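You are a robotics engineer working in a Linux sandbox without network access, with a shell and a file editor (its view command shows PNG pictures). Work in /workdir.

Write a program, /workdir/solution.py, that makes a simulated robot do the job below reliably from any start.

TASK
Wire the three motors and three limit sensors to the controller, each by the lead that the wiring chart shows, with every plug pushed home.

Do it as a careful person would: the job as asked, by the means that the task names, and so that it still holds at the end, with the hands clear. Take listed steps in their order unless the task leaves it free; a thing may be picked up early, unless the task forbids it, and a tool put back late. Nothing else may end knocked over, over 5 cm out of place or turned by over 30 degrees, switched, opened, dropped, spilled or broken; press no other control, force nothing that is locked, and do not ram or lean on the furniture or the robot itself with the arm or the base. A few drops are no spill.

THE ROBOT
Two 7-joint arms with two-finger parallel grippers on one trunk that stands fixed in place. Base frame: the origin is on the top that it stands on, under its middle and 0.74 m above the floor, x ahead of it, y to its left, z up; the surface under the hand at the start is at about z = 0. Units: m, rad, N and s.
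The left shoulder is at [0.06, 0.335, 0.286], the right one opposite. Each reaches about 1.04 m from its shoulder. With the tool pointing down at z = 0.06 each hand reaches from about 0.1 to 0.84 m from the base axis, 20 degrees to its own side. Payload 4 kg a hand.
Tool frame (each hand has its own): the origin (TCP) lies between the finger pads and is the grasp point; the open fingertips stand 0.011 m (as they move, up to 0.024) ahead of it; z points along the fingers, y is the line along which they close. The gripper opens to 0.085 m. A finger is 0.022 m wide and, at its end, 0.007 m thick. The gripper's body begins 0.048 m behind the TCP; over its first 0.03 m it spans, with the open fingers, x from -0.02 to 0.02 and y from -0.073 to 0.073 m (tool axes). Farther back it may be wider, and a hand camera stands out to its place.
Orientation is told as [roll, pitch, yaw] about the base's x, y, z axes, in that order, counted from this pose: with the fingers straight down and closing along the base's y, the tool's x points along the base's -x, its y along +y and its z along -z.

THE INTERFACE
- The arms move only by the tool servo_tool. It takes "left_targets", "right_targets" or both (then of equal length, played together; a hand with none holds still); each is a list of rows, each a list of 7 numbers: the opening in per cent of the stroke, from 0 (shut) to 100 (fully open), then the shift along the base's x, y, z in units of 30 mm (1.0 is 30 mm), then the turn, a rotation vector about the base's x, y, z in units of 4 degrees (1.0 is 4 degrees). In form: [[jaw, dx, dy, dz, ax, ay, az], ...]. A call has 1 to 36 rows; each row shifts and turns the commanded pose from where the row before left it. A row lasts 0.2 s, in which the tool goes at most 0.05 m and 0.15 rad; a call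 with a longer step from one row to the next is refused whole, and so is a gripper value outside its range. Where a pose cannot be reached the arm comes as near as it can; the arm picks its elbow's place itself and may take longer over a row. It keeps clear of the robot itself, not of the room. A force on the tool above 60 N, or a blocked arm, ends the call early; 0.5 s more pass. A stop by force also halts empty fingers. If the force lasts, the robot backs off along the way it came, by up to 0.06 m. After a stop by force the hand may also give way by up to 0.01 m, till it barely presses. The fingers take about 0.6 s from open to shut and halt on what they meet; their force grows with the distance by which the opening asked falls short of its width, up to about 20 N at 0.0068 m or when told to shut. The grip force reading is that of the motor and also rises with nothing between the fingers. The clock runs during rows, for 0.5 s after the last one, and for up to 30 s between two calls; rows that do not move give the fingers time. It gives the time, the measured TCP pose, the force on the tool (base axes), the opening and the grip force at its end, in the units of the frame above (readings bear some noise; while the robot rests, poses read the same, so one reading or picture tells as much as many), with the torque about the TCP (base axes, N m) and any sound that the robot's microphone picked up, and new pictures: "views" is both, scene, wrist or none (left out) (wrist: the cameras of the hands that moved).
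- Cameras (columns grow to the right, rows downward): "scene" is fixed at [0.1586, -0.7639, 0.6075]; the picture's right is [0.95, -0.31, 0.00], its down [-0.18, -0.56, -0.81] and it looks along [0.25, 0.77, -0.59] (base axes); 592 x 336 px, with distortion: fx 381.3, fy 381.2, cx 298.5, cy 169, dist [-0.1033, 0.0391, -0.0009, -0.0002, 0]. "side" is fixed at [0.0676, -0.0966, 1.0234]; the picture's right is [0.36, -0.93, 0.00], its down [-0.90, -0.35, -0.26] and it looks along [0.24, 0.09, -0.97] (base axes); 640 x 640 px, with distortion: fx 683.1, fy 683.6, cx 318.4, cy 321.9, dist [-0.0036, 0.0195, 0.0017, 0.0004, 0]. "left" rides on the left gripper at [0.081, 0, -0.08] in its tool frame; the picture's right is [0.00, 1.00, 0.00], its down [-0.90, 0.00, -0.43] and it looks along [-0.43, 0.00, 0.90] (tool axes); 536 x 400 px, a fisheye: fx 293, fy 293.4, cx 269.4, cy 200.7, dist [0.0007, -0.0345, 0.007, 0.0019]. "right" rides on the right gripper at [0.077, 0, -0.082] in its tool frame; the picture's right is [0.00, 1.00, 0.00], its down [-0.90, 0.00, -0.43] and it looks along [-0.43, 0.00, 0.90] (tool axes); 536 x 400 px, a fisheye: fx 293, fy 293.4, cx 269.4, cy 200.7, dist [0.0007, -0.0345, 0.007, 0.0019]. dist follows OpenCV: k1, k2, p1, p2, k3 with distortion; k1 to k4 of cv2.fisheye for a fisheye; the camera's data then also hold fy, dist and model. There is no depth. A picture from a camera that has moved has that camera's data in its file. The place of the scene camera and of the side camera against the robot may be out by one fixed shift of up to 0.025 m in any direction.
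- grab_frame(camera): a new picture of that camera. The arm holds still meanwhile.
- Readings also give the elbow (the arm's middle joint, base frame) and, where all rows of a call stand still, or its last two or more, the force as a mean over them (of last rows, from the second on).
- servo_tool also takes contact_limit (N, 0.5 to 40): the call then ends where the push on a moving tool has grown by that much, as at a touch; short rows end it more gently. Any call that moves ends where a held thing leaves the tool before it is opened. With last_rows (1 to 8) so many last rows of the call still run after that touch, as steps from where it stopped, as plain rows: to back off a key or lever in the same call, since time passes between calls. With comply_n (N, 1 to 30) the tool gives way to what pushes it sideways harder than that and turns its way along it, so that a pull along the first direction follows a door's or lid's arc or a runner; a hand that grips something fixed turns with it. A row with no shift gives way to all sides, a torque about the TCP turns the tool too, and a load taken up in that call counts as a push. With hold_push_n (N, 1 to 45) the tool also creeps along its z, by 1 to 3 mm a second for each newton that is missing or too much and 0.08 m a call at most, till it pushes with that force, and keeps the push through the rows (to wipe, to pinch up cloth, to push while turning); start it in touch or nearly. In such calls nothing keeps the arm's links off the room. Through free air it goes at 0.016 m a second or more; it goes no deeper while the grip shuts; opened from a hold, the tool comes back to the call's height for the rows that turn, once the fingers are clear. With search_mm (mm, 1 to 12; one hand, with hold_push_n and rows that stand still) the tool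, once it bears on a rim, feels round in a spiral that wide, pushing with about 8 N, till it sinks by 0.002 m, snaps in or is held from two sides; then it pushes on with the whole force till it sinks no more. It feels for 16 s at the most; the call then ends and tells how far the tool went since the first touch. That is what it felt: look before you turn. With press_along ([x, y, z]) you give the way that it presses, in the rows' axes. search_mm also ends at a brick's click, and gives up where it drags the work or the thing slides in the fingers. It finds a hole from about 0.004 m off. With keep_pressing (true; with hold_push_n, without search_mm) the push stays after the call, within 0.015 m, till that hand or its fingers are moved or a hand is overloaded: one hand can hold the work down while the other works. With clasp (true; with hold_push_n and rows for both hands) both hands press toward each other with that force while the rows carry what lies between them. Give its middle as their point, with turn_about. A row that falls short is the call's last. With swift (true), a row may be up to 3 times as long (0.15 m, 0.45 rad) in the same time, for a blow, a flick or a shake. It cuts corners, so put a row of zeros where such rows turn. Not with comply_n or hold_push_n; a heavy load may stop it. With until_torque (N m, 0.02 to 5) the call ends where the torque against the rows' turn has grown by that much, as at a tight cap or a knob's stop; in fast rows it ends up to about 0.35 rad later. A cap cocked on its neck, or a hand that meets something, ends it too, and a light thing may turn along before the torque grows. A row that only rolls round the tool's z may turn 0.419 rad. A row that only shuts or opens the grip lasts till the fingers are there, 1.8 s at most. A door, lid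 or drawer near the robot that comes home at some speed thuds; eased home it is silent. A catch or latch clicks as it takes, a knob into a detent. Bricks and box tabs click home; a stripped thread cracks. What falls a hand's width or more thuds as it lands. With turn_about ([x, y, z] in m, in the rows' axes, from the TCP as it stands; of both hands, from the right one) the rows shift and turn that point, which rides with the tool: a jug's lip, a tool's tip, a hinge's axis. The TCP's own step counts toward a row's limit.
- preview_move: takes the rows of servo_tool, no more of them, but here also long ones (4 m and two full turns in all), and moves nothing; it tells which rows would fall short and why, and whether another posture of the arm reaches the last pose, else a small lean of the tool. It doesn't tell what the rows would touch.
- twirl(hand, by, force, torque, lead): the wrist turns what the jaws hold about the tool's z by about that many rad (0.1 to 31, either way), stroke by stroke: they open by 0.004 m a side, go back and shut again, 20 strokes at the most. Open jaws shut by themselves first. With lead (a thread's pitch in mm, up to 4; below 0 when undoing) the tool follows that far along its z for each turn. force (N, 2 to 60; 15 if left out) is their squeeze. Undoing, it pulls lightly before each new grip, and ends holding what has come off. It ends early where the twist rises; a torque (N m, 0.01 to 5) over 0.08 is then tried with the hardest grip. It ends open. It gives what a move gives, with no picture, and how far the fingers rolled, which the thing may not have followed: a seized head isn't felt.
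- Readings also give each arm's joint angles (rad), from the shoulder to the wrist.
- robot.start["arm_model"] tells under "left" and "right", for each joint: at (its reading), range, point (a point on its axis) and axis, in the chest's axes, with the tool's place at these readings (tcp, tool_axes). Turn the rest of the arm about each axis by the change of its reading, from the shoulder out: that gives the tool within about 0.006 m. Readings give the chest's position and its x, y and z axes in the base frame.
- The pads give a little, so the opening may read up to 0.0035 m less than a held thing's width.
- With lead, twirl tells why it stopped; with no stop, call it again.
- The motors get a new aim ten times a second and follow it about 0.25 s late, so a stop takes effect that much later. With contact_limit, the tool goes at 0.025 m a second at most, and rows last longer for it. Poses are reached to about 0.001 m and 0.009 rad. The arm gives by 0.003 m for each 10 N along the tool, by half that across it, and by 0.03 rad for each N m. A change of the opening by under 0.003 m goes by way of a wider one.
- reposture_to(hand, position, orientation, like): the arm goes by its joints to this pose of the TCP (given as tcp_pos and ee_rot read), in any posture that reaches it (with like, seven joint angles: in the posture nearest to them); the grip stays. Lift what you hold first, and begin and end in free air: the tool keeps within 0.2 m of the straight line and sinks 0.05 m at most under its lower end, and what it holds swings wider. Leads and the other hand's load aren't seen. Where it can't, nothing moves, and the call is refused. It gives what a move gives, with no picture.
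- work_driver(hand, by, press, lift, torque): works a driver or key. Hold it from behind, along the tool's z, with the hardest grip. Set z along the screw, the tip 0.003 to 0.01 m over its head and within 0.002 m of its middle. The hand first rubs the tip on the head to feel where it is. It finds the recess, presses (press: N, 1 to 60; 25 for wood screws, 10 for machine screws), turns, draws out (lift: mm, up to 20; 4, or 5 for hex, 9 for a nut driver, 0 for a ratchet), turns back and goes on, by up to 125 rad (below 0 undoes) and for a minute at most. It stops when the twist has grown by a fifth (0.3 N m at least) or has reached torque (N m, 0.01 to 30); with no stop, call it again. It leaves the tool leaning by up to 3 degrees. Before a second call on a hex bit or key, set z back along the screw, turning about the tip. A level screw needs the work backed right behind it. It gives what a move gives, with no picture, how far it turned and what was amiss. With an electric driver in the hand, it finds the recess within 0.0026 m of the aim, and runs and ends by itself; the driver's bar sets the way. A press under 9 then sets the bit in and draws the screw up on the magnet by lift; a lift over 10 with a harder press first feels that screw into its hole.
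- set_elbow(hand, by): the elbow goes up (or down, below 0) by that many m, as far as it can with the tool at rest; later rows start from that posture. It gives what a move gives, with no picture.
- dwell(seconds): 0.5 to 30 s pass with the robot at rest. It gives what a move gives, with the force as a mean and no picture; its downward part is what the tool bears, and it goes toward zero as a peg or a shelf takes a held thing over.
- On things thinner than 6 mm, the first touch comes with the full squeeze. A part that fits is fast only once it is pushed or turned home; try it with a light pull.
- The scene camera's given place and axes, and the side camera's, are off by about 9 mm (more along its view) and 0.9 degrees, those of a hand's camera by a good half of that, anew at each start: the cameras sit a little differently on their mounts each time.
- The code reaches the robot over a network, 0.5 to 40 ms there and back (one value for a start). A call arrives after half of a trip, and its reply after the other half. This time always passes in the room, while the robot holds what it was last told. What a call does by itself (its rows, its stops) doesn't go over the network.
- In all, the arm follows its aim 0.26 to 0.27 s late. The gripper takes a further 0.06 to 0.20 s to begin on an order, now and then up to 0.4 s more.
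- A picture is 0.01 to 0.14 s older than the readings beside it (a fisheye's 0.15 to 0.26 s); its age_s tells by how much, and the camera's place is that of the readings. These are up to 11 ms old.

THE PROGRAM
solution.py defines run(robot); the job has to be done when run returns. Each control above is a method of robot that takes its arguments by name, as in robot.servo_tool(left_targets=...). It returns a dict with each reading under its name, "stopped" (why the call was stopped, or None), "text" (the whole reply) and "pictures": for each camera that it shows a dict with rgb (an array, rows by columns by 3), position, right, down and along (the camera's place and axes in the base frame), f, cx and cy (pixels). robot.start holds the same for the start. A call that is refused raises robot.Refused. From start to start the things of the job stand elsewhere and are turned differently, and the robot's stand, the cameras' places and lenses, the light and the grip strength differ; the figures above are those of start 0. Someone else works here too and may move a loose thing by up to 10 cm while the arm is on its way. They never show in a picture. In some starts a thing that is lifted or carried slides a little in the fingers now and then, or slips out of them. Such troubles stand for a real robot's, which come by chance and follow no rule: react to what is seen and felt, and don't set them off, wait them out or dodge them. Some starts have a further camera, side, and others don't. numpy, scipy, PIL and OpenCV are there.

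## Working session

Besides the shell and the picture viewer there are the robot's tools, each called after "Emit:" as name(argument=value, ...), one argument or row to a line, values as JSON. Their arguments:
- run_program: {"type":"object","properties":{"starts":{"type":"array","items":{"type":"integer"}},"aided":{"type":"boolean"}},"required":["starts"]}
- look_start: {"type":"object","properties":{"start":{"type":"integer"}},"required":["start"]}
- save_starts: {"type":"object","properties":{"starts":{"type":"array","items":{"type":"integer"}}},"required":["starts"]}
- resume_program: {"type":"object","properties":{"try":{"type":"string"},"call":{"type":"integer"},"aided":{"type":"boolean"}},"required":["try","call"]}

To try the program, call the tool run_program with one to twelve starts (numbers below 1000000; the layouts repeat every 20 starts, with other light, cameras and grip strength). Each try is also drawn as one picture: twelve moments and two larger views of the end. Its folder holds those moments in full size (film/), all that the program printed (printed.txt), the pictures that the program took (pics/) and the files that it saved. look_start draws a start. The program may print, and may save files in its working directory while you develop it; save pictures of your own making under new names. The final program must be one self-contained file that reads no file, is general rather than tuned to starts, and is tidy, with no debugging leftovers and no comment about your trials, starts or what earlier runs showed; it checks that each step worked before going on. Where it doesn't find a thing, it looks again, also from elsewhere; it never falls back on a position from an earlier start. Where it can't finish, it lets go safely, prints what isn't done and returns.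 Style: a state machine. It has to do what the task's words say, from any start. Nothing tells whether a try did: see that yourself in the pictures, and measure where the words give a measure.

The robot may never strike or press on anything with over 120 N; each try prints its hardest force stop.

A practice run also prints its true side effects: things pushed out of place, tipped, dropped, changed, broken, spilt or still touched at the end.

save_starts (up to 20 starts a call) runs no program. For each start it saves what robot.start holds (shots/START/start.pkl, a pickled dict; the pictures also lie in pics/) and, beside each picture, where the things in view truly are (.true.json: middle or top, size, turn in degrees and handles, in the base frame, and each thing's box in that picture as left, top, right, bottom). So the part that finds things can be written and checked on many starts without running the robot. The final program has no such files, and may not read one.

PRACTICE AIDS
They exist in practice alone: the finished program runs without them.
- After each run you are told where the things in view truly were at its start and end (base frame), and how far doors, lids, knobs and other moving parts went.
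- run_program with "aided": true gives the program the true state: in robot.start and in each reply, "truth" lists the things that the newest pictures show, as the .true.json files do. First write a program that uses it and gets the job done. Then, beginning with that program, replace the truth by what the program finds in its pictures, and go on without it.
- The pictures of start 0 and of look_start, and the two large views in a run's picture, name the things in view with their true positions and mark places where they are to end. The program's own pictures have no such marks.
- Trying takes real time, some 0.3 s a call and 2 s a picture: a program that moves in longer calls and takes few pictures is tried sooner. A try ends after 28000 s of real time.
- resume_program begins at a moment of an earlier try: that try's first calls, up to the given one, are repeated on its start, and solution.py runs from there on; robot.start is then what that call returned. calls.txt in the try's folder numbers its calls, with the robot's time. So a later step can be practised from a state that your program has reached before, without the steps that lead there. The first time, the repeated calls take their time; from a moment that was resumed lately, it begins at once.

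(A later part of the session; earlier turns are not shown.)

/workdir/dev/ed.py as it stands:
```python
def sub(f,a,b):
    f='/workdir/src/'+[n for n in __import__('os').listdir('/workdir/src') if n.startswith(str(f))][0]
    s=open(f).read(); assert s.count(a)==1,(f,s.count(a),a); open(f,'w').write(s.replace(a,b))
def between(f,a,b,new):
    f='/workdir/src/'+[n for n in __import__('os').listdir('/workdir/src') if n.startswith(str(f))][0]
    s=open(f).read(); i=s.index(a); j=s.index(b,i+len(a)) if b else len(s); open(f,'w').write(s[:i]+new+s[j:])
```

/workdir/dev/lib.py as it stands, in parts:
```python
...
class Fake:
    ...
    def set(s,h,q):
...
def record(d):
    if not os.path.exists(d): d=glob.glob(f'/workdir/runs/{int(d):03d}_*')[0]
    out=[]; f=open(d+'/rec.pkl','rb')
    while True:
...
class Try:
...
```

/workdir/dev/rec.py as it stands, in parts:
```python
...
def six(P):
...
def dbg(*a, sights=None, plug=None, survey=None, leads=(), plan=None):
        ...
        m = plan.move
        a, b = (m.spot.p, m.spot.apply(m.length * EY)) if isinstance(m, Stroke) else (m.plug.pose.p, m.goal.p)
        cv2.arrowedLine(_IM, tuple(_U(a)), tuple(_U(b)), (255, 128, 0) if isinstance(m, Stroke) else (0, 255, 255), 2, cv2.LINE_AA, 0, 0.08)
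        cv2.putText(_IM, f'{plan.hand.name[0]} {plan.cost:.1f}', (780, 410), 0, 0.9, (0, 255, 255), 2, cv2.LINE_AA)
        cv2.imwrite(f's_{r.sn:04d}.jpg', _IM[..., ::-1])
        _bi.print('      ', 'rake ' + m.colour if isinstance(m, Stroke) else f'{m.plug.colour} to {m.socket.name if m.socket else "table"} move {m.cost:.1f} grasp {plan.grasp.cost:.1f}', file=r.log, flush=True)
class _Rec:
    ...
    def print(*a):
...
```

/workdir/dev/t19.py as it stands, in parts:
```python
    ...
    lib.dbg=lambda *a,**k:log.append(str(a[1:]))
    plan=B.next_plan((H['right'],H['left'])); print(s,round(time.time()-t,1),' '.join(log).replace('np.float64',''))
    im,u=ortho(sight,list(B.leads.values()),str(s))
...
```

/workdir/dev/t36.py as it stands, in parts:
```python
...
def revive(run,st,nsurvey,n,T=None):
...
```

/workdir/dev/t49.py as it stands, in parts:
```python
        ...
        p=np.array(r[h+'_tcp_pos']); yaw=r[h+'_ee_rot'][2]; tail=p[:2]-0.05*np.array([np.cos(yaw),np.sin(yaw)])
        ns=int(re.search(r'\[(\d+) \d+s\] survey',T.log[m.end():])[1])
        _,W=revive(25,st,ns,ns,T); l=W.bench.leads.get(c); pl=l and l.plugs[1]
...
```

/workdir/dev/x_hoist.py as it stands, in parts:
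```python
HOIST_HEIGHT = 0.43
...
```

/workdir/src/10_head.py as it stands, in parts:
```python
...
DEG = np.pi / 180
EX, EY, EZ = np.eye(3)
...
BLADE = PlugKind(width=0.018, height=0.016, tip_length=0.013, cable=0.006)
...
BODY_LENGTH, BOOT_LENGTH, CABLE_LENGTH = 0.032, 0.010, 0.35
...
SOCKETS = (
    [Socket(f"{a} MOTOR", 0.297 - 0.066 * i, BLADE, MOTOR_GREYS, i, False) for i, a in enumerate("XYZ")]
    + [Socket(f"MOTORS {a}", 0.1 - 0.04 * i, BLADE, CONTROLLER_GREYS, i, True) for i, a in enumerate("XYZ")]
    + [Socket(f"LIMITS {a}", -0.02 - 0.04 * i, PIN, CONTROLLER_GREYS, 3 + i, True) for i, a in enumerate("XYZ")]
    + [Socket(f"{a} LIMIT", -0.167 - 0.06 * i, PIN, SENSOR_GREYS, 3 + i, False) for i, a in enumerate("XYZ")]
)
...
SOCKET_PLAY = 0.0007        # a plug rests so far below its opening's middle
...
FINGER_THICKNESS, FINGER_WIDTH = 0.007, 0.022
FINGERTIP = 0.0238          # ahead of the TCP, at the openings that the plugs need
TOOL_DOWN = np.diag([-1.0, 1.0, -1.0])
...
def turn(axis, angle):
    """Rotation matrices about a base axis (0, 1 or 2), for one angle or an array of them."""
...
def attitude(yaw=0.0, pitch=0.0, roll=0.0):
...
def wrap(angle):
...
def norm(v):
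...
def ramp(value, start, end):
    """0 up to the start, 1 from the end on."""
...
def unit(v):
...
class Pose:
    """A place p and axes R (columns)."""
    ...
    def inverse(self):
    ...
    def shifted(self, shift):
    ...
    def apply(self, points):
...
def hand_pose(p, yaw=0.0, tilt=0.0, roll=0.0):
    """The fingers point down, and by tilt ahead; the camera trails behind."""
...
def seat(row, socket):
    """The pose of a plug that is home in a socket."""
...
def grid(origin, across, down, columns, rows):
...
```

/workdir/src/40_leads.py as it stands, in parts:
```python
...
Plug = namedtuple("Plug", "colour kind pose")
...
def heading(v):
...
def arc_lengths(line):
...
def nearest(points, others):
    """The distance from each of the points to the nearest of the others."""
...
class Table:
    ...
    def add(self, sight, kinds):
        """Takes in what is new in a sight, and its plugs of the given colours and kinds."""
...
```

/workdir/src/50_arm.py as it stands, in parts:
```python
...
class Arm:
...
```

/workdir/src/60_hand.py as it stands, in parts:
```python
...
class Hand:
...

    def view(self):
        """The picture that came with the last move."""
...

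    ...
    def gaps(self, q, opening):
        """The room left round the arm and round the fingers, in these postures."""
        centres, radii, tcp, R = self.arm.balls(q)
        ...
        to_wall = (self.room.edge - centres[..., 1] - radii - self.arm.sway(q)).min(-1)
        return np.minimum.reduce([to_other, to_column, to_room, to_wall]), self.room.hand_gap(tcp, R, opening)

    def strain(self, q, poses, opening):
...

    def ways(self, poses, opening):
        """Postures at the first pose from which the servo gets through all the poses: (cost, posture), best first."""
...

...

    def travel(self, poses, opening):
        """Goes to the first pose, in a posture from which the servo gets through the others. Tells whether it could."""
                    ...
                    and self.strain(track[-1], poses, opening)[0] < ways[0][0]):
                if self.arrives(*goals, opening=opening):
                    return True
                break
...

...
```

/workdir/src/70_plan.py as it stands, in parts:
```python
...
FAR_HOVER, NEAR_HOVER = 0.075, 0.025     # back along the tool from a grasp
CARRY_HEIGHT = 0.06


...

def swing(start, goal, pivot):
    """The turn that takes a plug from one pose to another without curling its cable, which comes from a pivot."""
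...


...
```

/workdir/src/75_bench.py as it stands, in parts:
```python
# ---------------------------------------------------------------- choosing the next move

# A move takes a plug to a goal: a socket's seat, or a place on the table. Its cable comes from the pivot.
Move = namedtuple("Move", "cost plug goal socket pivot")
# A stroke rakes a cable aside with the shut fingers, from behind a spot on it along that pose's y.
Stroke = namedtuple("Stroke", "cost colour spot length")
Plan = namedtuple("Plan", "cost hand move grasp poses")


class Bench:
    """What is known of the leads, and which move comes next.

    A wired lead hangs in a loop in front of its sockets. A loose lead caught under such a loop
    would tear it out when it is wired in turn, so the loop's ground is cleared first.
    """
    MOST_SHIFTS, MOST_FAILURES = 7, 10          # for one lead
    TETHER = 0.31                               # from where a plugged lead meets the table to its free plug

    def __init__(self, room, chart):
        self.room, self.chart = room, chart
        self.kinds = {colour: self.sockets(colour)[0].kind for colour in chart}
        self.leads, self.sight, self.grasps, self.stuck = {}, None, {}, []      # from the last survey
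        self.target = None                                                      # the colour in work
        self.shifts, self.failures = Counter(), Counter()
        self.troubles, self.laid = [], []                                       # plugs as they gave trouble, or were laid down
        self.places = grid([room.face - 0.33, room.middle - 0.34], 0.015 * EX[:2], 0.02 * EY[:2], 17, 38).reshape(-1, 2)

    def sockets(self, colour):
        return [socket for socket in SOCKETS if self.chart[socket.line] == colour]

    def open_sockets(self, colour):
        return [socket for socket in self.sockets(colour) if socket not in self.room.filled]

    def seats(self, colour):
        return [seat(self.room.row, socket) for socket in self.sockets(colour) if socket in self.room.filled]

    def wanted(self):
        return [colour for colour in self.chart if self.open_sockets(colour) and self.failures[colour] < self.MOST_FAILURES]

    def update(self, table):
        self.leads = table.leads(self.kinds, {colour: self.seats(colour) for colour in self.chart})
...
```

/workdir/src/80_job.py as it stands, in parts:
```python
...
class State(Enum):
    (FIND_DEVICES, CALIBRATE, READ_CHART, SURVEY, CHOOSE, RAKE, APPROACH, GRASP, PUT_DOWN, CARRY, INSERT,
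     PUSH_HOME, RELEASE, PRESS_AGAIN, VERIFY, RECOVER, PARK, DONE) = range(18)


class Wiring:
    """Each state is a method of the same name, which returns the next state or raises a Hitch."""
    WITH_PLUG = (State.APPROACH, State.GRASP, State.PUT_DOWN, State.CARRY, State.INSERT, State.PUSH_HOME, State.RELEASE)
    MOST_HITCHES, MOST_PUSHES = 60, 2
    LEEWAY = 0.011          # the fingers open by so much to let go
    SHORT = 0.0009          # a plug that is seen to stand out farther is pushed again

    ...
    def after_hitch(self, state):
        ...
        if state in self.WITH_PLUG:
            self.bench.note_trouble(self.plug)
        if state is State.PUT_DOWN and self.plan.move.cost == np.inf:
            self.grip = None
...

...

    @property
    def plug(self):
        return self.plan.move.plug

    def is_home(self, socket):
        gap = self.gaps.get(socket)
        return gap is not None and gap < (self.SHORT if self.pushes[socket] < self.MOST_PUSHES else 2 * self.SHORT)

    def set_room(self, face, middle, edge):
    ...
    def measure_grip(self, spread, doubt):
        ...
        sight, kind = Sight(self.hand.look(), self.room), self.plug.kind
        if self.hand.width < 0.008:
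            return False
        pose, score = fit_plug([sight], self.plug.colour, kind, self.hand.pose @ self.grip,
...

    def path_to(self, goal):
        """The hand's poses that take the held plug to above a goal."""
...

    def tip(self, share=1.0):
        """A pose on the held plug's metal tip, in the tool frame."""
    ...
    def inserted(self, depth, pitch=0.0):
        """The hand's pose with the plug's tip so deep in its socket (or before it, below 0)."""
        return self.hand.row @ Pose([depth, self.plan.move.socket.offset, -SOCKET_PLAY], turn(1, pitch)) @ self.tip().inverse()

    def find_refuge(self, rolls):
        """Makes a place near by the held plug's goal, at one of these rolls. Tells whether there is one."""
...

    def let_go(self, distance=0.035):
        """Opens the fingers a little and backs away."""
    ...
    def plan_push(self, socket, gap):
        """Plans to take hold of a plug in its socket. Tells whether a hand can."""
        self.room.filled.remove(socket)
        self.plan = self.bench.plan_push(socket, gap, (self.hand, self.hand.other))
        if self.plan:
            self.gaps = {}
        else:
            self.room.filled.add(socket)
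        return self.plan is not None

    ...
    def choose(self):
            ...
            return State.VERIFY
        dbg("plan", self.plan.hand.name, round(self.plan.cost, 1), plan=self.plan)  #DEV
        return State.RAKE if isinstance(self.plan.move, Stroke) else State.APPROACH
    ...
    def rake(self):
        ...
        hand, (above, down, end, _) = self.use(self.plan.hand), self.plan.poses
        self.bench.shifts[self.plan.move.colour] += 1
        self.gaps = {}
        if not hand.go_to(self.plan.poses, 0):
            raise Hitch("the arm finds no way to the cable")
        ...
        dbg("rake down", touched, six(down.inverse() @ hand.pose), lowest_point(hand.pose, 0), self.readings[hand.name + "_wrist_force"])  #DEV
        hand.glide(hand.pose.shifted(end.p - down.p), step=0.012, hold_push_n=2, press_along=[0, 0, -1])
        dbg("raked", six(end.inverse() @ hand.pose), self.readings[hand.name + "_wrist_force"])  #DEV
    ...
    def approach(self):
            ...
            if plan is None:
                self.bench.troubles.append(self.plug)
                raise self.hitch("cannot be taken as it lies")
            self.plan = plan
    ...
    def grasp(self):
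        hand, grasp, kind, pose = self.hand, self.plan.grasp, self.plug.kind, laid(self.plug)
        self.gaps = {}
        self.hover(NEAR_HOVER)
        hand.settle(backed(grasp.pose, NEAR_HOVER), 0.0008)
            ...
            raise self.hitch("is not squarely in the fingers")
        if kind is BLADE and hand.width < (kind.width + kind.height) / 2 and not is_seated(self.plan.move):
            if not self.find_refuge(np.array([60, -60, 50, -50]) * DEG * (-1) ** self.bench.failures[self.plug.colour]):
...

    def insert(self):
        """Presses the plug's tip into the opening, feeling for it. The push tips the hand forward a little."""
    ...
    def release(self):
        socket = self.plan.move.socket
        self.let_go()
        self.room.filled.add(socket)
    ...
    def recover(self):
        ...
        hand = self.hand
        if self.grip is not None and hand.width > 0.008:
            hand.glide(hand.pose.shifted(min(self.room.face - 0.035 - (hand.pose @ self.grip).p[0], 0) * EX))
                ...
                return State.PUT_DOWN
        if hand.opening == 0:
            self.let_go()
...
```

```bash
cd /workdir/dev; cat > p1.py <<'E'
from ed import *
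sub(70,"CARRY_HEIGHT = 0.06\n","CARRY_HEIGHT, HOIST_HEIGHT = 0.06, 0.43  # from the second, a lead hangs clear of the table\n")
between(70,"def swing(",None,'''# ---------------------------------------------------------------- the ways of a held plug

def swing(start, goal, pivot):
    """The turn that takes a plug from one pose to another without curling its cable, which comes from a pivot."""
    before, after = heading(start.p[:2] - pivot), heading(goal.p[:2] - pivot)
    return wrap(goal.yaw - after) + wrap(after - before) - wrap(start.yaw - before)


def carry_path(start, goal, pivot, face):
    """Low over the table to above a goal: up, slackening the cable, and clear of the devices."""
    clear = np.array([face - 0.075, np.inf, np.inf])
    lifted = np.minimum(np.r_[start.p[:2] + 0.02 * unit(pivot - start.p[:2]), CARRY_HEIGHT], clear)
    above = np.r_[goal.p[:2], CARRY_HEIGHT]
    arrival = np.minimum(above, clear)
    halfway = Pose((lifted + arrival) / 2, turn(2, swing(start, goal, pivot) / 2) @ start.R)
    return [start.shifted(np.clip(CARRY_HEIGHT - start.p[2], 0, 0.025) * EZ), Pose(lifted, start.R), halfway,
            Pose(arrival, goal.R), Pose(above, goal.R)]


def hoist_path(start, summit):
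    """Up till the lead hangs free."""
    return [start.shifted(0.05 * EZ), Pose([*summit, HOIST_HEIGHT], start.R)]


def lay_path(tail, goal):
    """Down to above a goal, so that the hanging lead comes to lie straight from the place for its tail on."""
    foot = goal.p[:2] - 0.05 * goal.R[:2, 0]
    way = unit(foot - tail)
    bend = wrap(heading(way) - goal.yaw)
    along = turn(2, bend) @ goal.R
    return [Pose([*tail + 0.015 * way, HOIST_HEIGHT], along), Pose([*tail + 0.135 * way, 0.29], along),
            Pose([*foot, 0.1], turn(2, bend / 2) @ goal.R), Pose([*goal.p[:2], CARRY_HEIGHT], goal.R)]
''')
open('/workdir/src/75_bench.py','w').write('''# ---------------------------------------------------------------- choosing the next move

# A goal is a socket's seat or a pose on the table. The plug's cable then comes from the pivot.
Goal = namedtuple("Goal", "cost pose socket pivot")
# A move takes a plug from the table, or from its source socket, to the first of the goals that the hand can
# serve. With summits, the lead is hoisted above the first of them that the hand can serve; else it stays low.
Move = namedtuple("Move", "cost plug source goals summits")
# A stroke rakes a cable aside with the shut fingers, from behind a spot on it along that pose's y.
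Stroke = namedtuple("Stroke", "cost colour spot length")
Plan = namedtuple("Plan", "cost hand move grasp poses")


def cheapest(items):
    return sorted(filter(None, items), key=lambda item: item.cost)


def first(items):
    return next(filter(None, items), None)


class Bench:
    """What is known of the leads, and which move comes next.

    A lead is hoisted by its first plug and laid down on top of the others, so that leads never get
    threaded through each other. Its tail is laid where the second plug can be taken and swung round
    to its socket. The wired lead then hangs in a loop, which must not bury both plugs of another.
    """
    MOST_SHIFTS, MOST_FAILURES = 4, 14          # for one lead
    LAY_ANGLES = range(44, 92, 7)               # degrees, between a socket's axis and a tail

    def __init__(self, room, chart):
        self.room, self.chart = room, chart
        self.kinds = {colour: self.sockets(colour)[0].kind for colour in chart}
        self.leads, self.sight, self.grasps = {}, None, {}      # from the last survey
        self.shifts, self.failures = Counter(), Counter()
        self.troubles, self.tails = [], []      # (colour, place) where plugs gave trouble, and where tails were aimed
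        self.closable = {}                      # by socket and angle: whether a tail laid so can be wired
        self.places = grid([room.face - 0.33, room.middle - 0.34], 0.015 * EX[:2], 0.02 * EY[:2], 17, 38).reshape(-1, 2)

    def sockets(self, colour):
        return [socket for socket in SOCKETS if self.chart[socket.line] == colour]

    def filled(self, colour):
        return [socket for socket in self.sockets(colour) if socket in self.room.filled]

    def wired(self):
        return [colour for colour in self.chart if len(self.filled(colour)) == 2]

    def wanted(self):
        return [colour for colour in self.chart if colour not in self.wired() and self.failures[colour] < self.MOST_FAILURES]

    def update(self, table):
        self.leads = table.leads(self.kinds, {colour: [seat(self.room.row, socket) for socket in self.filled(colour)]
                                              for colour in self.chart})
        self.sight = table.overview
        self.grasps = {plug: grasps(plug, self.sight, self.room) for lead in self.leads.values() for plug in lead.plugs
                       if plug and self.count_at(self.troubles, plug.colour, plug.pose.p[:2]) < 1.5}

    def missing(self):
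        """The leads to be wired of which no loose plug is seen."""
        return [colour for colour in self.wanted() if colour not in self.leads or not any(self.leads[colour].plugs)]

    def may_snag(self, colour):
        return colour in self.leads and any(self.filled(other) for other in self.leads[colour].covers)

    def note_trouble(self, plug):
        self.failures[plug.colour] += 1
        self.troubles.append((plug.colour, plug.pose.p[:2]))

    def note_impasse(self):
        """Gives all plugs a new chance, which counts against their leads."""
        self.failures.update(3 * self.wanted())
        self.shifts, self.troubles = Counter(), []

    @staticmethod
    def count_at(notes, colour, places):
        return sum(ramp(norm(places - place), 0.04, 0.015) for noted, place in notes if noted == colour)

    # ---- costs, for many places at once

    def intrusion(self, colours, points):
        """How far points lie within the ground that these leads cover once they are wired."""
        depths = [np.full(points.shape[:-1], -np.inf)]
        for colour in colours:
            ys = [self.room.middle + socket.offset for socket in self.sockets(colour)]
            radius = np.ptp(ys) / 2
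            centre = self.room.face - BODY_LENGTH - BOOT_LENGTH - (CABLE_LENGTH - np.pi * radius) / 2
            depths.append(radius + 0.008 - np.hypot((centre - points[..., 0]).clip(0), points[..., 1] - np.mean(ys)))
        return np.max(depths, axis=0)

    def to_cables(self, colours, points):
        return nearest(points, [point for colour in colours for point in self.leads[colour].line])

    def awkwardness(self, colour, places):
        """The cost of a plug lying at each of the places, to be taken later."""
        room, (x, y), others = self.room, places.T, set(self.leads) - {colour}
        plugs = [plug.pose.p[:2] for other in others for plug in self.leads[other].plugs if plug]
        beyond = np.max([room.middle - 0.34 - y, y - room.edge + 0.08, max(room.face - 0.32, 0.14) - x], axis=0)
        return (300 * beyond.clip(0) + 10 * ramp(room.face - x, 0.06, 0.02) + 2 * ramp(nearest(places, room.columns), 0.22, 0.12)
                + 1.5 * ramp(self.to_cables(others, places), 0.03, 0.012) + 7 * ramp(nearest(places, plugs), 0.07, 0.03)
                + 2 * ramp(self.intrusion(self.wired(), places), -0.02, 0.01) + 4 * self.count_at(self.troubles, colour, places))

    def best_places(self, costs, count):
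        """The cheapest places that are not next to each other, with their costs."""
        for _ in range(count):
            best = costs.argmin()
            yield costs[best], self.places[best]
            costs = np.where(norm(self.places - self.places[best]) < 0.03, np.inf, costs)

    # ---- where a plug can go

    def closing(self, socket, start):
        """The goal for a lead's second plug, which lies in a pose, when its first one is in a socket."""
        second = next(other for other in SOCKETS if other.line == socket.line and other is not socket)
        goal, pivot = seat(self.room.row, second), np.array([self.room.face, self.room.middle + socket.offset])
        return Goal(6 * max(abs(swing(start, goal, pivot)) - 140 * DEG, 0), goal, second, pivot)

    def tail(self, socket, angle):
        """Where a lead's far plug comes to lie when it is laid at an angle, toward its other socket and beyond."""
        side = np.sign(socket.offset) * (1 if socket.on_controller else -1) if abs(socket.offset) else 1
        place = seat(self.room.row, socket).p - 0.1 * EX + turn(2, -side * angle * DEG) @ (-0.31 * EX)
        return Pose([*place[:2], socket.kind.height / 2], turn(2, np.pi - side * (angle + 10) * DEG))

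    def can_close(self, socket, angle, hands):
        if (socket, angle) not in self.closable:
            pose = self.tail(socket, angle)
            move = Move(0, Plug(self.chart[socket.line], socket.kind, pose), None, [self.closing(socket, pose)], [])
            options = [Grasp(0, hand_pose([*pose.p[:2], 0.027], pose.yaw, tilt * DEG), 0.028) for tilt in (11, 22, 32, -15)]
            self.closable[socket, angle] = self.plan_move(move, options, hands) is not None
        return self.closable[socket, angle]

    def openings(self, colour, hands):
        """The goals for a lead's first plug. Its tail is aimed a little ahead, as the stiff cable springs back."""
        goals, step = [], self.LAY_ANGLES.step
        for socket, angle in product(self.sockets(colour), self.LAY_ANGLES):
            tail = self.tail(socket, angle).p[:2]
            aim = tail + [0.03, 0]
            cost = self.awkwardness(colour, tail[None])[0] + 3 * self.count_at(self.tails, colour, aim) + 0.02 * abs(angle - 65)
            if cost < 20:
                cost += sum(toll for change, toll in ((0, 8), (-step, 3), (step, 2)) if not self.can_close(socket, angle + change, hands))
                goals.append(Goal(cost, seat(self.room.row, socket), socket, aim))
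        return cheapest(goals)

    def parkings(self, colour, rolls=(0,)):
        """The goals that lay a hoisted lead where no loop will lie."""
        goals = []
        for yaw in np.array([-105, -90, -75, 75, 90, 105]) * DEG:
            tails = self.places - 0.365 * turn(2, yaw)[:2, 0]
            depths = self.intrusion(self.chart, np.linspace(tails, self.places, 12)) + 0.04
            costs = (self.awkwardness(colour, self.places) + self.awkwardness(colour, tails)
                     + 3 * self.count_at(self.tails, colour, tails) + 60 * depths[[0, -1]].clip(0).sum(0) + 40 * depths.clip(0).max(0))
            for (cost, place), roll in product(self.best_places(costs, 4), rolls):
                pose = Pose([*place, self.kinds[colour].height / 2], attitude(yaw, 0, roll))
                goals.append(Goal(cost, pose, None, place - 0.365 * pose.R[:2, 0]))
        return cheapest(goals)

    def refuges(self, colour, held, pivot, rolls=(0,)):
        """The goals near by where a held plug can be laid down without pulling at its cable."""
        costs = (self.awkwardness(colour, self.places) + 20 * norm(self.places - held.p[:2])
                 + 40 * (norm(self.places - pivot) - norm(held.p[:2] - pivot)).clip(0))
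        return cheapest(Goal(cost + 1.5 * abs(yaw), Pose([*place, self.kinds[colour].height / 2], attitude(held.yaw + yaw, 0, roll)), None, pivot)
                        for (cost, place), yaw, roll in product(self.best_places(costs, 16), np.array([0, 35, -35, 70, -70]) * DEG, rolls))

    def hoisting(self, lead, plug, goals, source=None):
        """The move that hoists a lead by a plug. It is peeled off the table, but drawn out from under other leads."""
        room, line = self.room, lead.line[::-1] if plug is lead.plugs[1] else lead.line
        arcs = arc_lengths(line)
        free = min([0.39, *arcs[self.to_cables(lead.covers, line) < 0.008]])
        points = [line[np.searchsorted(arcs[:-1], arc)] - min(arc, 0) * plug.pose.R[:2, 0] for arc in (free - 0.09) * np.array([1, 0.5, 0])]
        summits = [point.clip([nearmost, room.middle - 0.3], [room.face - 0.1, room.edge - 0.15])
                   for point, nearmost in product(points, (0.24, 0.32))]
        cost = (4 * self.count_at(self.troubles, lead.colour, plug.pose.p[:2])
                + 3 * ramp(self.intrusion(self.wired(), plug.pose.p[:2]), -0.01, 0.01) + 4 * ramp(free, 0.07, 0.04))
        return Move(cost, plug, source, goals, summits)

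    def strokes(self, lead):
        """Strokes across a lead, judged by where they draw its nearer end."""
        arcs, others = arc_lengths(lead.line), set(self.leads) - {lead.colour}
        for arc, side, length in product(np.arange(0.05, arcs[-1] - 0.045, 0.03), (-1, 1), (0.06, 0.1)):
            behind, index, ahead = np.searchsorted(arcs, arc + np.array([-0.02, 0, 0.02]))
            spot = Pose([*lead.line[index], 0], turn(2, heading(side * (lead.line[ahead] - lead.line[behind]))))
            way = spot.apply(np.linspace(-0.012, length, 16)[:, None] * EY)[:, :2]
            end, rest = (lead.line[0], arc) if arc < arcs[-1] / 2 else (lead.line[-1], arcs[-1] - arc)
            drawn = way[-1] + unit(end - way[-1]) * min(norm(end - way[-1]), rest)
            before, after = self.awkwardness(lead.colour, np.array([end, drawn]))
            met = sum((12 if self.filled(other) else 2) * ramp(self.to_cables([other], way).min(), 0.03, 0.012) for other in others)
            if way[-1, 0] < self.room.face - 0.04:
                yield Stroke(after - before + met + 6 * ramp(norm(drawn - end), 0.05, 0.01)
                             + 6 * self.count_at(self.troubles, lead.colour, spot.p[:2]), lead.colour, spot, length)

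    # ---- what the hands can do of that

    def delivery(self, move, goal, start, hold, opening):
        """The hand's poses that take a plug from a start to a goal and leave it there; None where the hand would not fit in."""
        last, above = goal.pose @ hold, goal.pose.shifted(-0.02 * EX * bool(goal.socket))
        if self.room.hand_gap(last.p, last.R, opening) < 0.003:
            return None
        path = lay_path(goal.pivot, above) if move.summits else [] if move.source else carry_path(start, above, goal.pivot, self.room.face)
        return [*(pose @ hold for pose in path), last, backed(last, 0.04)]

    def plan_grasp(self, move, grasp, hand):
        """A plan to make a move with one grasp, or None. At a summit the arm is free to change its posture."""
        def served(poses):
            return poses if poses and hand.ways(poses, grasp.opening) else None
        hold = laid(move.plug).inverse() @ grasp.pose
        hold = Pose(np.zeros(3), turn(0, -np.arctan2(hold.R[2, 1], hold.R[1, 1]))) @ hold
        start, poses = grasp.pose @ hold.inverse(), [backed(grasp.pose, FAR_HOVER), grasp.pose]
        if move.summits:
            start = start.shifted(-0.025 * EX * bool(move.source))
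            poses = served(poses) and first(served(poses + [pose @ hold for pose in hoist_path(start, summit)]) for summit in move.summits)
        for index, goal in enumerate(move.goals[:16] if poses else ()):
            delivery = self.delivery(move, goal, start, hold, grasp.opening)
            if delivery and served(delivery if move.summits else poses + delivery):
                return Plan(move.cost + goal.cost + 0.5 * grasp.cost, hand, move._replace(goals=move.goals[index:]), grasp,
                            poses if move.summits else poses + delivery)
        return None

    def plan_move(self, move, options, hands):
        """The best plan to make a move with one of these grasps, or None. The first of the hands is preferred."""
        best = None
        for extra, hand in zip((0.0, 0.75), hands):
            leans = set()
            for grasp in [grasp for grasp in options if move.goals and hand.arm.reaches(grasp.pose)]:
                lean = tuple(grasp.pose.R[:, 2].round(1))
                if len(leans) == 12 or (best and move.cost + move.goals[0].cost + 0.5 * grasp.cost + extra > best.cost - 0.2):
                    break
                plan = lean not in leans and self.plan_grasp(move, grasp, hand)
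                leans.add(lean)
                if plan and (best is None or plan.cost + extra < best.cost):
                    best = plan._replace(cost=plan.cost + extra)
        return best

    def plan_seated(self, socket, gap, hands, unplug=False):
        """Takes hold of a plug that stands out from its socket by a gap: to push it, or to lay its lead anew."""
        colour, home = self.chart[socket.line], seat(self.room.row, socket)
        plug = Plug(colour, socket.kind, home.shifted(-gap * EX))
        move = (self.hoisting(self.leads[colour], plug, self.openings(colour, hands), socket) if unplug
                else Move(0, plug, socket, [Goal(0, home, socket, home.p[:2] - [0.3, 0])], []))
        self.room.filled.remove(socket)
        plan = self.plan_move(move, grasps(plug, self.sight, self.room), hands)
        if plan is None:
            self.room.filled.add(socket)
        return plan

    def plan_hoists(self, lead, goals, hands):
        """The plans for those plugs of a loose lead that can be taken, best first."""
        return cheapest(self.plan_move(self.hoisting(lead, plug, goals), self.grasps[plug], hands)
                        for plug in lead.plugs if self.grasps.get(plug))

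    def plan_stroke(self, stroke, hands):
        """Sets the fingers down behind the cable as far as the devices allow, leaning no more than they call for."""
        for reach, lean, yaw in product((0.012, 0.008, 0.004, 0.0), (0, 15, 30, 38), (0, 180)):
            down = Pose(np.zeros(3), turn(0, -lean * DEG) @ turn(2, yaw * DEG) @ TOOL_DOWN)
            edge = down.apply(FINGERTIP * EZ) + FINGER_THICKNESS * turn(0, -lean * DEG) @ EY
            down = stroke.spot @ down.shifted(-edge - reach * EY)
            if self.room.hand_gap(down.p, down.R, 0) > 0.002:
                end = down.shifted((stroke.length + reach) * stroke.spot.R[:, 1])
                poses = [backed(down, 0.05), down, end, end.shifted(0.05 * EZ)]
                for hand in hands:
                    if self.room.hand_gap(end.p, end.R, 0) > 0.005 and hand.ways(poses, 0):
                        return Plan(stroke.cost + 200 * (0.012 - reach), hand, stroke, None, poses)
        return None

    # ---- which lead comes next

    def finishing(self, lead, hands):
        """Wires a lead's second plug. Where that cannot be done as it lies, the lead is unplugged and laid anew."""
        socket, plug = self.filled(lead.colour)[0], lead.plugs[1]
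        plan = plug and self.plan_move(Move(0, plug, None, [self.closing(socket, plug.pose)], []), self.grasps.get(plug, []), hands)
        return plan if plan and plan.cost < 10 else self.plan_seated(socket, 0, hands, unplug=True) or plan

    def clearing(self, lead, hands):
        """Parks a loose lead; or rakes it, if neither plug can be taken."""
        if self.shifts[lead.colour] >= self.MOST_SHIFTS:
            return None
        return (first(self.plan_hoists(lead, self.parkings(lead.colour), hands))
                or first(cheapest(self.plan_stroke(stroke, hands) for stroke in cheapest(self.strokes(lead))[:16])))

    def beginning(self, loose, hands):
        """Wires the first plug of the lead whose loop will be least in the others' way, or first clears one that it would bury."""
        plans = {lead.colour: self.plan_hoists(lead, self.openings(lead.colour, hands), hands) for lead in loose}

        def crossed(target):
            return [lead for lead in loose if lead is not target and self.intrusion([target.colour], lead.line).max() > -0.02]

        def buried(target):
            def handles(lead):
                return np.array([plan.move.plug.pose.p[:2] for plan in plans[lead.colour]] or lead.line[[0, -1]])
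            return [lead for lead in crossed(target) if self.intrusion([target.colour, *self.wired()], handles(lead)).min() > -0.02]

        def harm(target):
            return (8 * len(buried(target)) + 1.5 * len(crossed(target)) + sum(-1 if self.filled(cover) else 1 for cover in target.covers)
                    + 0.4 * plans[target.colour][0].cost + self.failures[target.colour])
        ready = [lead for lead in loose if plans[lead.colour]]
        dbg("harm", [(lead.colour[0], round(harm(lead), 1), [round(plan.cost, 1) for plan in plans[lead.colour]], "".join(other.colour[0] for other in buried(lead))) for lead in ready])  #DEV
        if not ready:
            return first(self.clearing(lead, hands) for lead in loose)
        target = min(ready, key=harm)
        return first(self.clearing(lead, hands) for lead in buried(target)) or plans[target.colour][0]

    def next_plan(self, hands):
        leads = [self.leads[colour] for colour in self.wanted() if colour in self.leads]
        return (first(self.finishing(lead, hands) for lead in leads if self.filled(lead.colour))
                or self.beginning([lead for lead in leads if not self.filled(lead.colour)], hands))
''')
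sub(75,"side = np.sign(socket.offset) * (1 if socket.on_controller else -1) if abs(socket.offset) else 1","side = np.sign(socket.offset) * (1 if socket.on_controller else -1)")

# hand
sub(60,'''    def view(self):''','''    @property
    def holds(self):
        return self.opening == 0 and self.width > 0.008

    def view(self):''')
sub(60,'''        """The room left round the arm and round the fingers, in these postures."""''','''        """The room left round the arm, and round the fingers and a lead that hangs from them, in these postures."""''')
sub(60,'''        return np.minimum.reduce([to_other, to_column, to_room, to_wall]), self.room.hand_gap(tcp, R, opening)
''','''        tail = tcp + 0.06 * R[..., 0] * [1, 1, 0] - 0.4 * EZ
        to_tail = np.minimum(self.room.distance(tail), tail[..., 2]) if self.holds else np.inf
        return np.minimum.reduce([to_other, to_column, to_room, to_wall]), np.minimum(self.room.hand_gap(tcp, R, opening), to_tail)
''')
sub(60,'''    def ways(self, poses, opening):''','''    def can_serve(self, poses, opening):
        """Whether the servo gets through the poses from the present posture, with a part of the margins left."""
        track = self.arm.follow(self.q[None], steps(self.pose, poses))
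        return self.arm.slack(track).min() > -0.06 and self.gaps(track, opening)[0].min() > -0.01

    def ways(self, poses, opening):''')
sub(60,"def travel(self, poses, opening):","def travel(self, poses, opening, **options):")
sub(60,"if self.arrives(*goals, opening=opening):\n","if self.arrives(*goals, opening=opening, **options) and self.can_serve(poses, opening):\n")

# job
sub(80,'''RAKE, APPROACH, GRASP, PUT_DOWN, CARRY, INSERT,
     PUSH_HOME, RELEASE, PRESS_AGAIN, VERIFY, RECOVER, PARK, DONE) = range(18)''','''RAKE, APPROACH, GRASP, UNPLUG, HOIST, PUT_DOWN, CARRY,
     INSERT, PUSH_HOME, RELEASE, PRESS_AGAIN, VERIFY, RECOVER, PARK, DONE) = range(20)''')
sub(80,'''    WITH_PLUG = (State.APPROACH, State.GRASP, State.PUT_DOWN, State.CARRY, State.INSERT, State.PUSH_HOME, State.RELEASE)
''','''    WITH_PLUG = (State.APPROACH, State.GRASP, State.UNPLUG, State.HOIST, State.PUT_DOWN, State.CARRY, State.INSERT,
                 State.PUSH_HOME, State.RELEASE)
''')
sub(80,"self.plan.move.cost == np.inf:","not self.plan.move.summits:")
sub(80,'''    def is_home(''','''    @property
    def goal(self):
        return self.plan.move.goals[0]

    def redirect(self, **changes):
        self.plan = self.plan._replace(move=self.plan.move._replace(**changes))

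    def is_home(''')
sub(80,"        if self.hand.width < 0.008:\n","        if not self.hand.holds:\n")
between(80,"    def path_to(","    def tip(",'''    def path_to(self, pose):
        """The hand's poses that take the held plug to above a pose."""
        path = (lay_path(self.goal.pivot, pose) if self.plan.move.summits
                else carry_path(self.hand.pose @ self.grip, pose, self.goal.pivot, self.room.face))
        return [pose @ self.grip.inverse() for pose in path]

    def delivery(self):
        """The hand's poses that take the held plug to its goal."""
        if self.goal.socket:
            return [*self.path_to(self.inserted(-0.007) @ self.grip), self.inserted(self.plug.kind.tip_length)]
        down = self.goal.pose.shifted(0.002 * EZ) @ self.grip.inverse()
        down = down.shifted(max(0.003 - lowest_point(down, self.plug.kind.width + self.LEEWAY), 0) * EZ)
        return [*self.path_to(self.goal.pose), down.shifted(0.015 * EZ), down]

    def guard(self):
        """Where the lead may be caught, a move is slow and stops at a pull."""
        return {"contact_limit": self.PULL} if self.bench.may_snag(self.plug.colour) else {}

''')
sub(80,"self.plan.move.socket.offset, -SOCKET_PLAY","self.goal.socket.offset, -SOCKET_PLAY")
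between(80,"    def find_refuge(","    def let_go(",'''    def find_refuge(self, rolls=(0,)):
        """Makes a place near by the held plug's goal, at one of these rolls. Tells whether there is one."""
        hand = self.hand
        for goal in self.bench.refuges(self.plug.colour, hand.pose @ self.grip, self.goal.pivot, rolls):
            self.redirect(goals=[goal], summits=[])
            if np.isfinite(hand.strain(hand.q[None], [hand.pose, *self.delivery()], hand.width)[0]):
                return True
        return False

''')
between(80,"        self.room.filled.remove(socket)\n        self.plan = self.bench.plan_push","        return self.plan is not None",'''        self.plan = self.bench.plan_seated(socket, gap, (self.hand, self.hand.other))
        if self.plan:
            self.gaps = {}
''')
sub(80,'''        dbg("plan", self.plan''','''        self.gaps = {}
        dbg("plan", self.plan''')
sub(80,'''        self.bench.shifts[self.plan.move.colour] += 1
        self.gaps = {}
''','''        self.bench.shifts[self.plan.move.colour] += 1
        self.bench.troubles.append((self.plan.move.colour, self.plan.move.spot.p[:2]))
''')
sub(80,"step=0.012, hold_push_n=2, press_along=[0, 0, -1])","step=0.005, hold_push_n=2, press_along=[0, 0, -1], contact_limit=self.PULL)")
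sub(80,"                self.bench.troubles.append(self.plug)\n","                self.bench.note_trouble(self.plug)\n")
sub(80,'''laid(self.plug)
        self.gaps = {}
''','''laid(self.plug)
''')
between(80,"        if kind is BLADE and hand.width <","    def insert(",'''        if self.plan.move.source:
            return State.UNPLUG if self.plan.move.summits else State.PUSH_HOME
        if kind is BLADE and hand.width < (kind.width + kind.height) / 2:
            return self.tip_over()
        return State.HOIST if self.plan.move.summits else State.CARRY

    def tip_over(self):
        """A flat plug that lies on its side is laid down rolled; a loose lead as a whole, so that it is not twisted."""
        colour = self.plug.colour
        print(f"The {colour} plug lies on its side, and is tipped over.")
        self.bench.failures[colour] += 1
        rolls = np.array([60, -60, 50, -50]) * DEG * (-1) ** self.bench.failures[colour]
        if self.plan.move.summits:
            self.redirect(goals=self.bench.parkings(colour, rolls[:2]))
            return State.HOIST
        if not self.find_refuge(rolls):
            raise self.hitch("cannot be tipped over here")
        return State.PUT_DOWN

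    def unplug(self):
        print(f"{self.plan.move.source.name}: the {self.plug.colour} lead is unplugged, to be laid anew")
        self.bench.failures[self.plug.colour] += 1
        self.hand.move(self.hand.pose.shifted(-0.025 * EX), step=0.004)
        if not self.measure_grip(0.003, 0.003):
            raise self.hitch("has left the fingers")
        return State.HOIST

    def hoist(self):
        """Lifts the lead till it hangs free, and takes it to where its tail is to lie."""
        hand, goals, (low, top) = self.hand, self.plan.move.goals, self.plan.poses[-2:]
        caught = hand.glide(low, top, step=0.025, contact_limit=self.PULL)
        dbg("hoisted", bool(caught), six(hand.pose), hand.width, self.readings[hand.name + "_wrist_force"])  #DEV
        for goal in goals[:24] if not caught and hand.holds else ():
            self.redirect(goals=[goal])
            if hand.travel(self.delivery(), 0, step=0.025, **self.guard()):
                hand.move(rest=4)
                self.bench.tails.append((self.plug.colour, goal.pivot))
                dbg("aimed", self.plug.colour, goal is goals[0], goal.socket and goal.socket.name, goal.pivot, six(hand.pose))  #DEV
                return State.CARRY if goal.socket else State.PUT_DOWN
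        if hand.holds and hand.can_serve([low], 0):
            hand.move(low, step=0.025)
        raise self.hitch("cannot be lifted clear")

    def put_down(self):
        *path, down = self.delivery()
        self.bench.shifts[self.plug.colour] += bool(self.plan.move.summits)
        self.hand.move(*path, step=0.025, **self.guard())
        self.hand.glide(down, step=0.003, contact_limit=3)
        self.let_go(0.018)
        self.rise()
        return State.SURVEY

    def carry(self):
        self.hand.move(*self.delivery()[:-1], step=0.025, **self.guard())
        if not self.measure_grip(0.003, 0.002):
            raise self.hitch("has left the fingers")
        return State.INSERT

''')
sub(80,"        socket = self.plan.move.socket\n","        socket = self.goal.socket\n")
between(80,"        if self.grip is not None and hand.width > 0.008:","        if hand.opening == 0:",'''        if self.grip is not None and hand.holds:
            hand.glide(hand.pose.shifted(min(self.room.face - 0.035 - (hand.pose @ self.grip).p[0], 0) * EX))
            if self.find_refuge():
                return State.PUT_DOWN
        if hand.holds:
            hand.glide(hand.pose.shifted(min(0.02 - lowest_point(hand.pose, hand.width), 0) * EZ), contact_limit=3)
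''')
sub(80,"    SHORT = 0.0009 ","    PULL = 4                # N; half of what draws a plug out of its socket\n    SHORT = 0.0009 ")
s=open('rec.py').read()
s=s.replace("(m.plug.pose.p, m.goal.p)","(m.plug.pose.p, m.goals[0].pose.p)")
s=s.replace("        cv2.putText(_IM, f'{plan.hand","        if not isinstance(m, Stroke) and m.summits: cv2.circle(_IM, tuple(_U(m.goals[0].pivot)), 8, (0, 255, 255), 2); cv2.drawMarker(_IM, tuple(_U(plan.poses[-1].p)), (255, 255, 0), 1, 14, 2)\n        cv2.putText(_IM, f'{plan.hand")
s=s.replace("""{m.socket.name if m.socket else "table"} move {m.cost:.1f} grasp {plan.grasp.cost:.1f}'""","""{m.goals[0].socket.name if m.goals[0].socket else "table"} {"UNPLUG " * bool(m.source)}move {m.cost:.1f} goal {m.goals[0].cost:.1f} grasp {plan.grasp.cost:.1f}'""")
open('rec.py','w').write(s)
E
python3 p1.py && cat > t51.py <<'E'
from t36 import *
import sys
S={}
for run in (24,23,22,19):
    for d in glob.glob(f'/workdir/runs/{run:03d}_*'):
        if os.path.exists(d+'/rec.pkl') and os.path.getsize(d+'/rec.pkl')>1e6: S.setdefault(int(d.split('start')[1])%20,(run,int(d.split('start')[1])))
print(sorted(S))
for l in map(int,sys.argv[1:]):
    if l not in S: continue
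    run,st=S[l]; T=Try(run,st); n=int(re.search(r'\[(\d+) \d+s\] survey',T.log)[1])
    T,W=revive(run,st,n,n,T); b=W.bench; H=(W.hand,W.hand.other); t=time.time()
    print('layout',l,end=' '); p=b.next_plan(H); m=p.move
    print('    ->',p.hand.name,'rake' if isinstance(m,Stroke) else (m.plug.colour,m.goals[0].socket and m.goals[0].socket.name),'%.1f'%p.cost,'t %.1f'%(time.time()-t))
    if l in (0,2,5,6,7,8,10,16,19): print('    ',' '.join(s.name.replace(' ','')+':'+''.join({True:'#',False:'.',None:' '}[b.closable.get((s,a))] for a in range(37,99,7)) for s in SOCKETS))
E
(python3 t51.py 0 1 2 3 4 5 6 7 8 9 > /tmp/a.txt 2>&1 & python3 t51.py 10 11 12 13 14 15 16 17 18 19 > /tmp/b.txt 2>&1; wait; cat /tmp/a.txt /tmp/b.txt | sed 's/np.float64//g')
```

```text
[0, 1, 2, 3, 4, 5, 6, 7, 8, 9, 10, 12, 13, 14, 15, 16, 17, 18, 19]
layout 0 harm [('g', (9.9), [(13.5), (14.0)], ''), ('r', (11.3), [(13.2), (13.5)], ''), ('b', (9.7), [(13.0), (13.0)], ''), ('p', (11.8), [(14.4), (14.5)], ''), ('y', (11.2), [(13.0), (13.7)], ''), ('w', (9.2), [(13.0), (13.0)], '')]
    -> right ('white', 'Z LIMIT') 13.0 t 8.3
     XMOTOR:......... YMOTOR:......... ZMOTOR:......... MOTORSX:......... MOTORSY:......... MOTORSZ:......... LIMITSX:......... LIMITSY:......... LIMITSZ:........  XLIMIT:......... YLIMIT:......... ZLIMIT:.........
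layout 1 harm [('g', (9.6), [(16.5)], ''), ('r', (9.8), [(13.4), (13.4)], ''), ('b', (9.3), [(13.3), (15.4)], ''), ('p', (17.8), [(13.3), (13.4)], 'g'), ('y', (19.7), [(13.0), (13.0)], 'g'), ('w', (20.2), [(13.0), (13.8)], 'g')]
    -> right ('blue', 'Z MOTOR') 13.3 t 5.3
layout 2 harm [('g', (8.6), [(13.9), (14.8)], ''), ('r', (11.3), [(13.4), (13.4)], ''), ('b', (9.8), [(13.3), (13.3)], ''), ('p', (9.9), [(13.4)], ''), ('y', (10.2), [(14.3), (16.0)], ''), ('w', (11.2), [(13.0), (13.8)], '')]
    -> right ('green', 'X MOTOR') 13.9 t 8.2
     XMOTOR:......... YMOTOR:......... ZMOTOR:......... MOTORSX:......... MOTORSY:......... MOTORSZ:......... LIMITSX:......... LIMITSY:......... LIMITSZ:........  XLIMIT:......... YLIMIT:......... ZLIMIT:.........
layout 3 harm [('g', (8.3), [(13.2), (14.5)], ''), ('r', (12.8), [(13.4), (13.4)], ''), ('b', (11.3), [(13.3), (13.6)], ''), ('p', (10.0), [(13.8), (14.1)], ''), ('y', (10.7), [(13.0), (13.0)], ''), ('w', (13.5), [(15.0), (19.2)], '')]
    -> right ('green', 'X MOTOR') 13.2 t 8.8
layout 4 harm [('g', (10.6), [(15.3)], ''), ('r', (12.8), [(13.4), (13.4)], ''), ('b', (11.4), [(13.5), (13.8)], ''), ('p', (12.3), [(13.1), (14.0)], ''), ('y', (10.2), [(14.1), (15.5)], ''), ('w', (11.8), [(13.1), (13.6)], '')]
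    -> right ('yellow', 'Y LIMIT') 14.1 t 8.6
layout 5 harm [('g', (8.3), [(13.3), (13.7)], ''), ('r', (9.7), [(13.1)], ''), ('b', (10.9), [(13.5)], ''), ('p', (8.8), [(14.5)], ''), ('y', (8.4), [(13.4), (14.4)], ''), ('w', (9.3), [(13.3), (16.3)], '')]
    -> left ('green', 'X MOTOR') 13.3 t 4.8
     XMOTOR:......... YMOTOR:......... ZMOTOR:......... MOTORSX:......... MOTORSY:......... MOTORSZ:......... LIMITSX:......... LIMITSY:......... LIMITSZ:........  XLIMIT:......... YLIMIT:......... ZLIMIT:.........
layout 6 harm [('g', (9.8), [(13.4), (13.4)], ''), ('r', (12.4), [(13.6), (15.9)], ''), ('b', (9.8), [(13.3), (13.6)], ''), ('p', (9.8), [(13.3), (14.3)], ''), ('w', (11.3), [(13.1), (15.9)], '')]
    -> left ('blue', 'MOTORS Z') 13.3 t 3.8
     XMOTOR:......... YMOTOR:......... ZMOTOR:......... MOTORSX:......... MOTORSY:......... MOTORSZ:......... LIMITSX:......... LIMITSY:......... LIMITSZ:........  XLIMIT:......... YLIMIT:......... ZLIMIT:.........
layout 7 harm [('g', (16.3), [(13.3)], 'b'), ('r', (19.3), [(13.1)], 'b'), ('b', (9.9), [(13.5)], ''), ('p', (9.7), [(13.0), (14.5)], ''), ('y', (10.9), [(13.5)], ''), ('w', (21.5), [(17.4)], 'y')]
    -> left ('purple', 'LIMITS X') 13.0 t 6.8
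     XMOTOR:......... YMOTOR:......... ZMOTOR:......... MOTORSX:......... MOTORSY:......... MOTORSZ:......... LIMITSX:......... LIMITSY:......... LIMITSZ:........  XLIMIT:......... YLIMIT:......... ZLIMIT:.........
layout 8 harm [('g', (8.3), [(13.3), (13.5)], ''), ('r', (11.2), [(13.0)], ''), ('b', (11.2), [(13.0), (13.0)], ''), ('p', (19.3), [(13.1), (17.6)], 'y'), ('y', (12.3), [(13.3)], ''), ('w', (18.5), [(13.6), (13.8)], 'y')]
    -> left ('green', 'MOTORS X') 13.3 t 4.0
     XMOTOR:......... YMOTOR:......... ZMOTOR:......... MOTORSX:......... MOTORSY:......... MOTORSZ:......... LIMITSX:......... LIMITSY:......... LIMITSZ:........  XLIMIT:......... YLIMIT:......... ZLIMIT:.........
layout 9 harm [('g', (9.8), [(13.3), (13.6)], ''), ('r', (12.8), [(13.2), (13.2)], ''), ('b', (12.3), [(13.3), (14.9)], ''), ('p', (12.2), [(13.0), (13.0)], ''), ('w', (10.8), [(13.1), (13.1)], '')]
    -> right ('green', 'X MOTOR') 13.3 t 5.4
[0, 1, 2, 3, 4, 5, 6, 7, 8, 9, 10, 12, 13, 14, 15, 16, 17, 18, 19]
layout 10 harm [('g', (11.9), [(15.9), (16.8)], ''), ('r', (11.2), [(13.1)], ''), ('b', (12.3), [(13.3)], ''), ('p', (9.7), [(13.0), (14.1)], ''), ('y', (9.3), [(13.1), (13.1)], ''), ('w', (11.6), [(15.3), (18.3)], '')]
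    -> left ('yellow', 'LIMITS Y') 13.1 t 6.6
     XMOTOR:......... YMOTOR:......... ZMOTOR:......... MOTORSX:......... MOTORSY:......... MOTORSZ:......... LIMITSX:......... LIMITSY:......... LIMITSZ:........  XLIMIT:......... YLIMIT:......... ZLIMIT:.........
layout 12 harm [('g', (11.3), [(13.2), (14.4)], ''), ('r', (12.8), [(13.2), (14.7)], ''), ('b', (12.3), [(15.6), (16.4)], ''), ('p', (12.4), [(14.7), (15.2)], ''), ('y', (10.7), [(13.0), (17.2)], ''), ('w', (10.0), [(13.8), (14.4)], '')]
    -> right ('white', 'Z LIMIT') 13.8 t 25.7
layout 13 harm [('g', (12.5), [(14.9), (22.7)], ''), ('r', (11.3), [(13.4), (13.4)], ''), ('b', (9.9), [(13.5), (13.6)], ''), ('p', (9.9), [(13.5), (13.5)], ''), ('y', (11.0), [(13.9)], ''), ('w', (17.7), [(13.0), (13.8)], 'y')]
    -> right ('purple', 'X LIMIT') 13.5 t 6.9
layout 14 harm [('g', (9.8), [(13.2), (14.6)], ''), ('r', (11.3), [(13.1), (14.2)], ''), ('b', (9.7), [(13.0), (14.1)], ''), ('p', (8.3), [(13.3), (13.3)], ''), ('y', (9.7), [(14.2), (15.0)], ''), ('w', (10.7), [(13.0), (13.8)], '')]
    -> right ('purple', 'LIMITS X') 13.3 t 9.4
layout 15 harm [('g', (8.4), [(13.5), (14.9)], ''), ('r', (11.3), [(13.2)], ''), ('b', (11.2), [(13.0), (13.0)], ''), ('p', (9.8), [(13.3), (13.3)], ''), ('y', (9.7), [(13.0), (13.1)], ''), ('w', (9.8), [(13.2), (14.3)], '')]
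    -> right ('green', 'X MOTOR') 13.5 t 7.9
layout 16 harm [('g', (9.8), [(13.3), (14.1)], ''), ('r', (11.2), [(13.0)], ''), ('b', (11.3), [(13.1), (13.1)], ''), ('p', (17.8), [(13.1), (13.1)], 'y'), ('y', (9.1), [(15.3)], ''), ('w', (17.9), [(13.4), (13.9)], 'y')]
    -> left ('yellow', 'LIMITS Y') 15.3 t 2.9
     XMOTOR:......... YMOTOR:......... ZMOTOR:......... MOTORSX:......... MOTORSY:......... MOTORSZ:......... LIMITSX:......... LIMITSY:......... LIMITSZ:........  XLIMIT:......... YLIMIT:......... ZLIMIT:.........
layout 17 harm [('g', (10.0), [(13.6), (14.8)], ''), ('r', (11.3), [(13.4), (14.0)], ''), ('b', (9.7), [(13.1), (13.1)], ''), ('p', (13.6), [(17.9)], ''), ('y', (19.0), [(13.7), (14.2)], 'p'), ('w', (19.2), [(13.0), (14.8)], 'p')]
    -> right ('blue', 'Z MOTOR') 13.1 t 11.0
layout 18 harm [('g', (8.6), [(14.0), (15.4)], ''), ('r', (11.3), [(13.3), (13.6)], ''), ('b', (9.8), [(13.3), (13.3)], ''), ('p', (9.8), [(13.3), (14.3)], ''), ('y', (12.3), [(14.6), (18.3)], ''), ('w', (9.8), [(13.1), (13.8)], '')]
    -> left ('green', 'X MOTOR') 14.0 t 7.0
layout 19 harm [('g', (9.8), [(13.3), (14.9)], ''), ('r', (11.3), [(13.1), (16.3)], ''), ('b', (10.8), [(13.1), (13.1)], ''), ('p', (9.7), [(13.0), (13.7)], ''), ('w', (10.9), [(13.6), (15.4)], '')]
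    -> left ('purple', 'LIMITS X') 13.0 t 2.8
     XMOTOR:......... YMOTOR:......... ZMOTOR:......... MOTORSX:......... MOTORSY:......... MOTORSZ:......... LIMITSX:......... LIMITSY:......... LIMITSZ:........  XLIMIT:......... YLIMIT:......... ZLIMIT:.........
```

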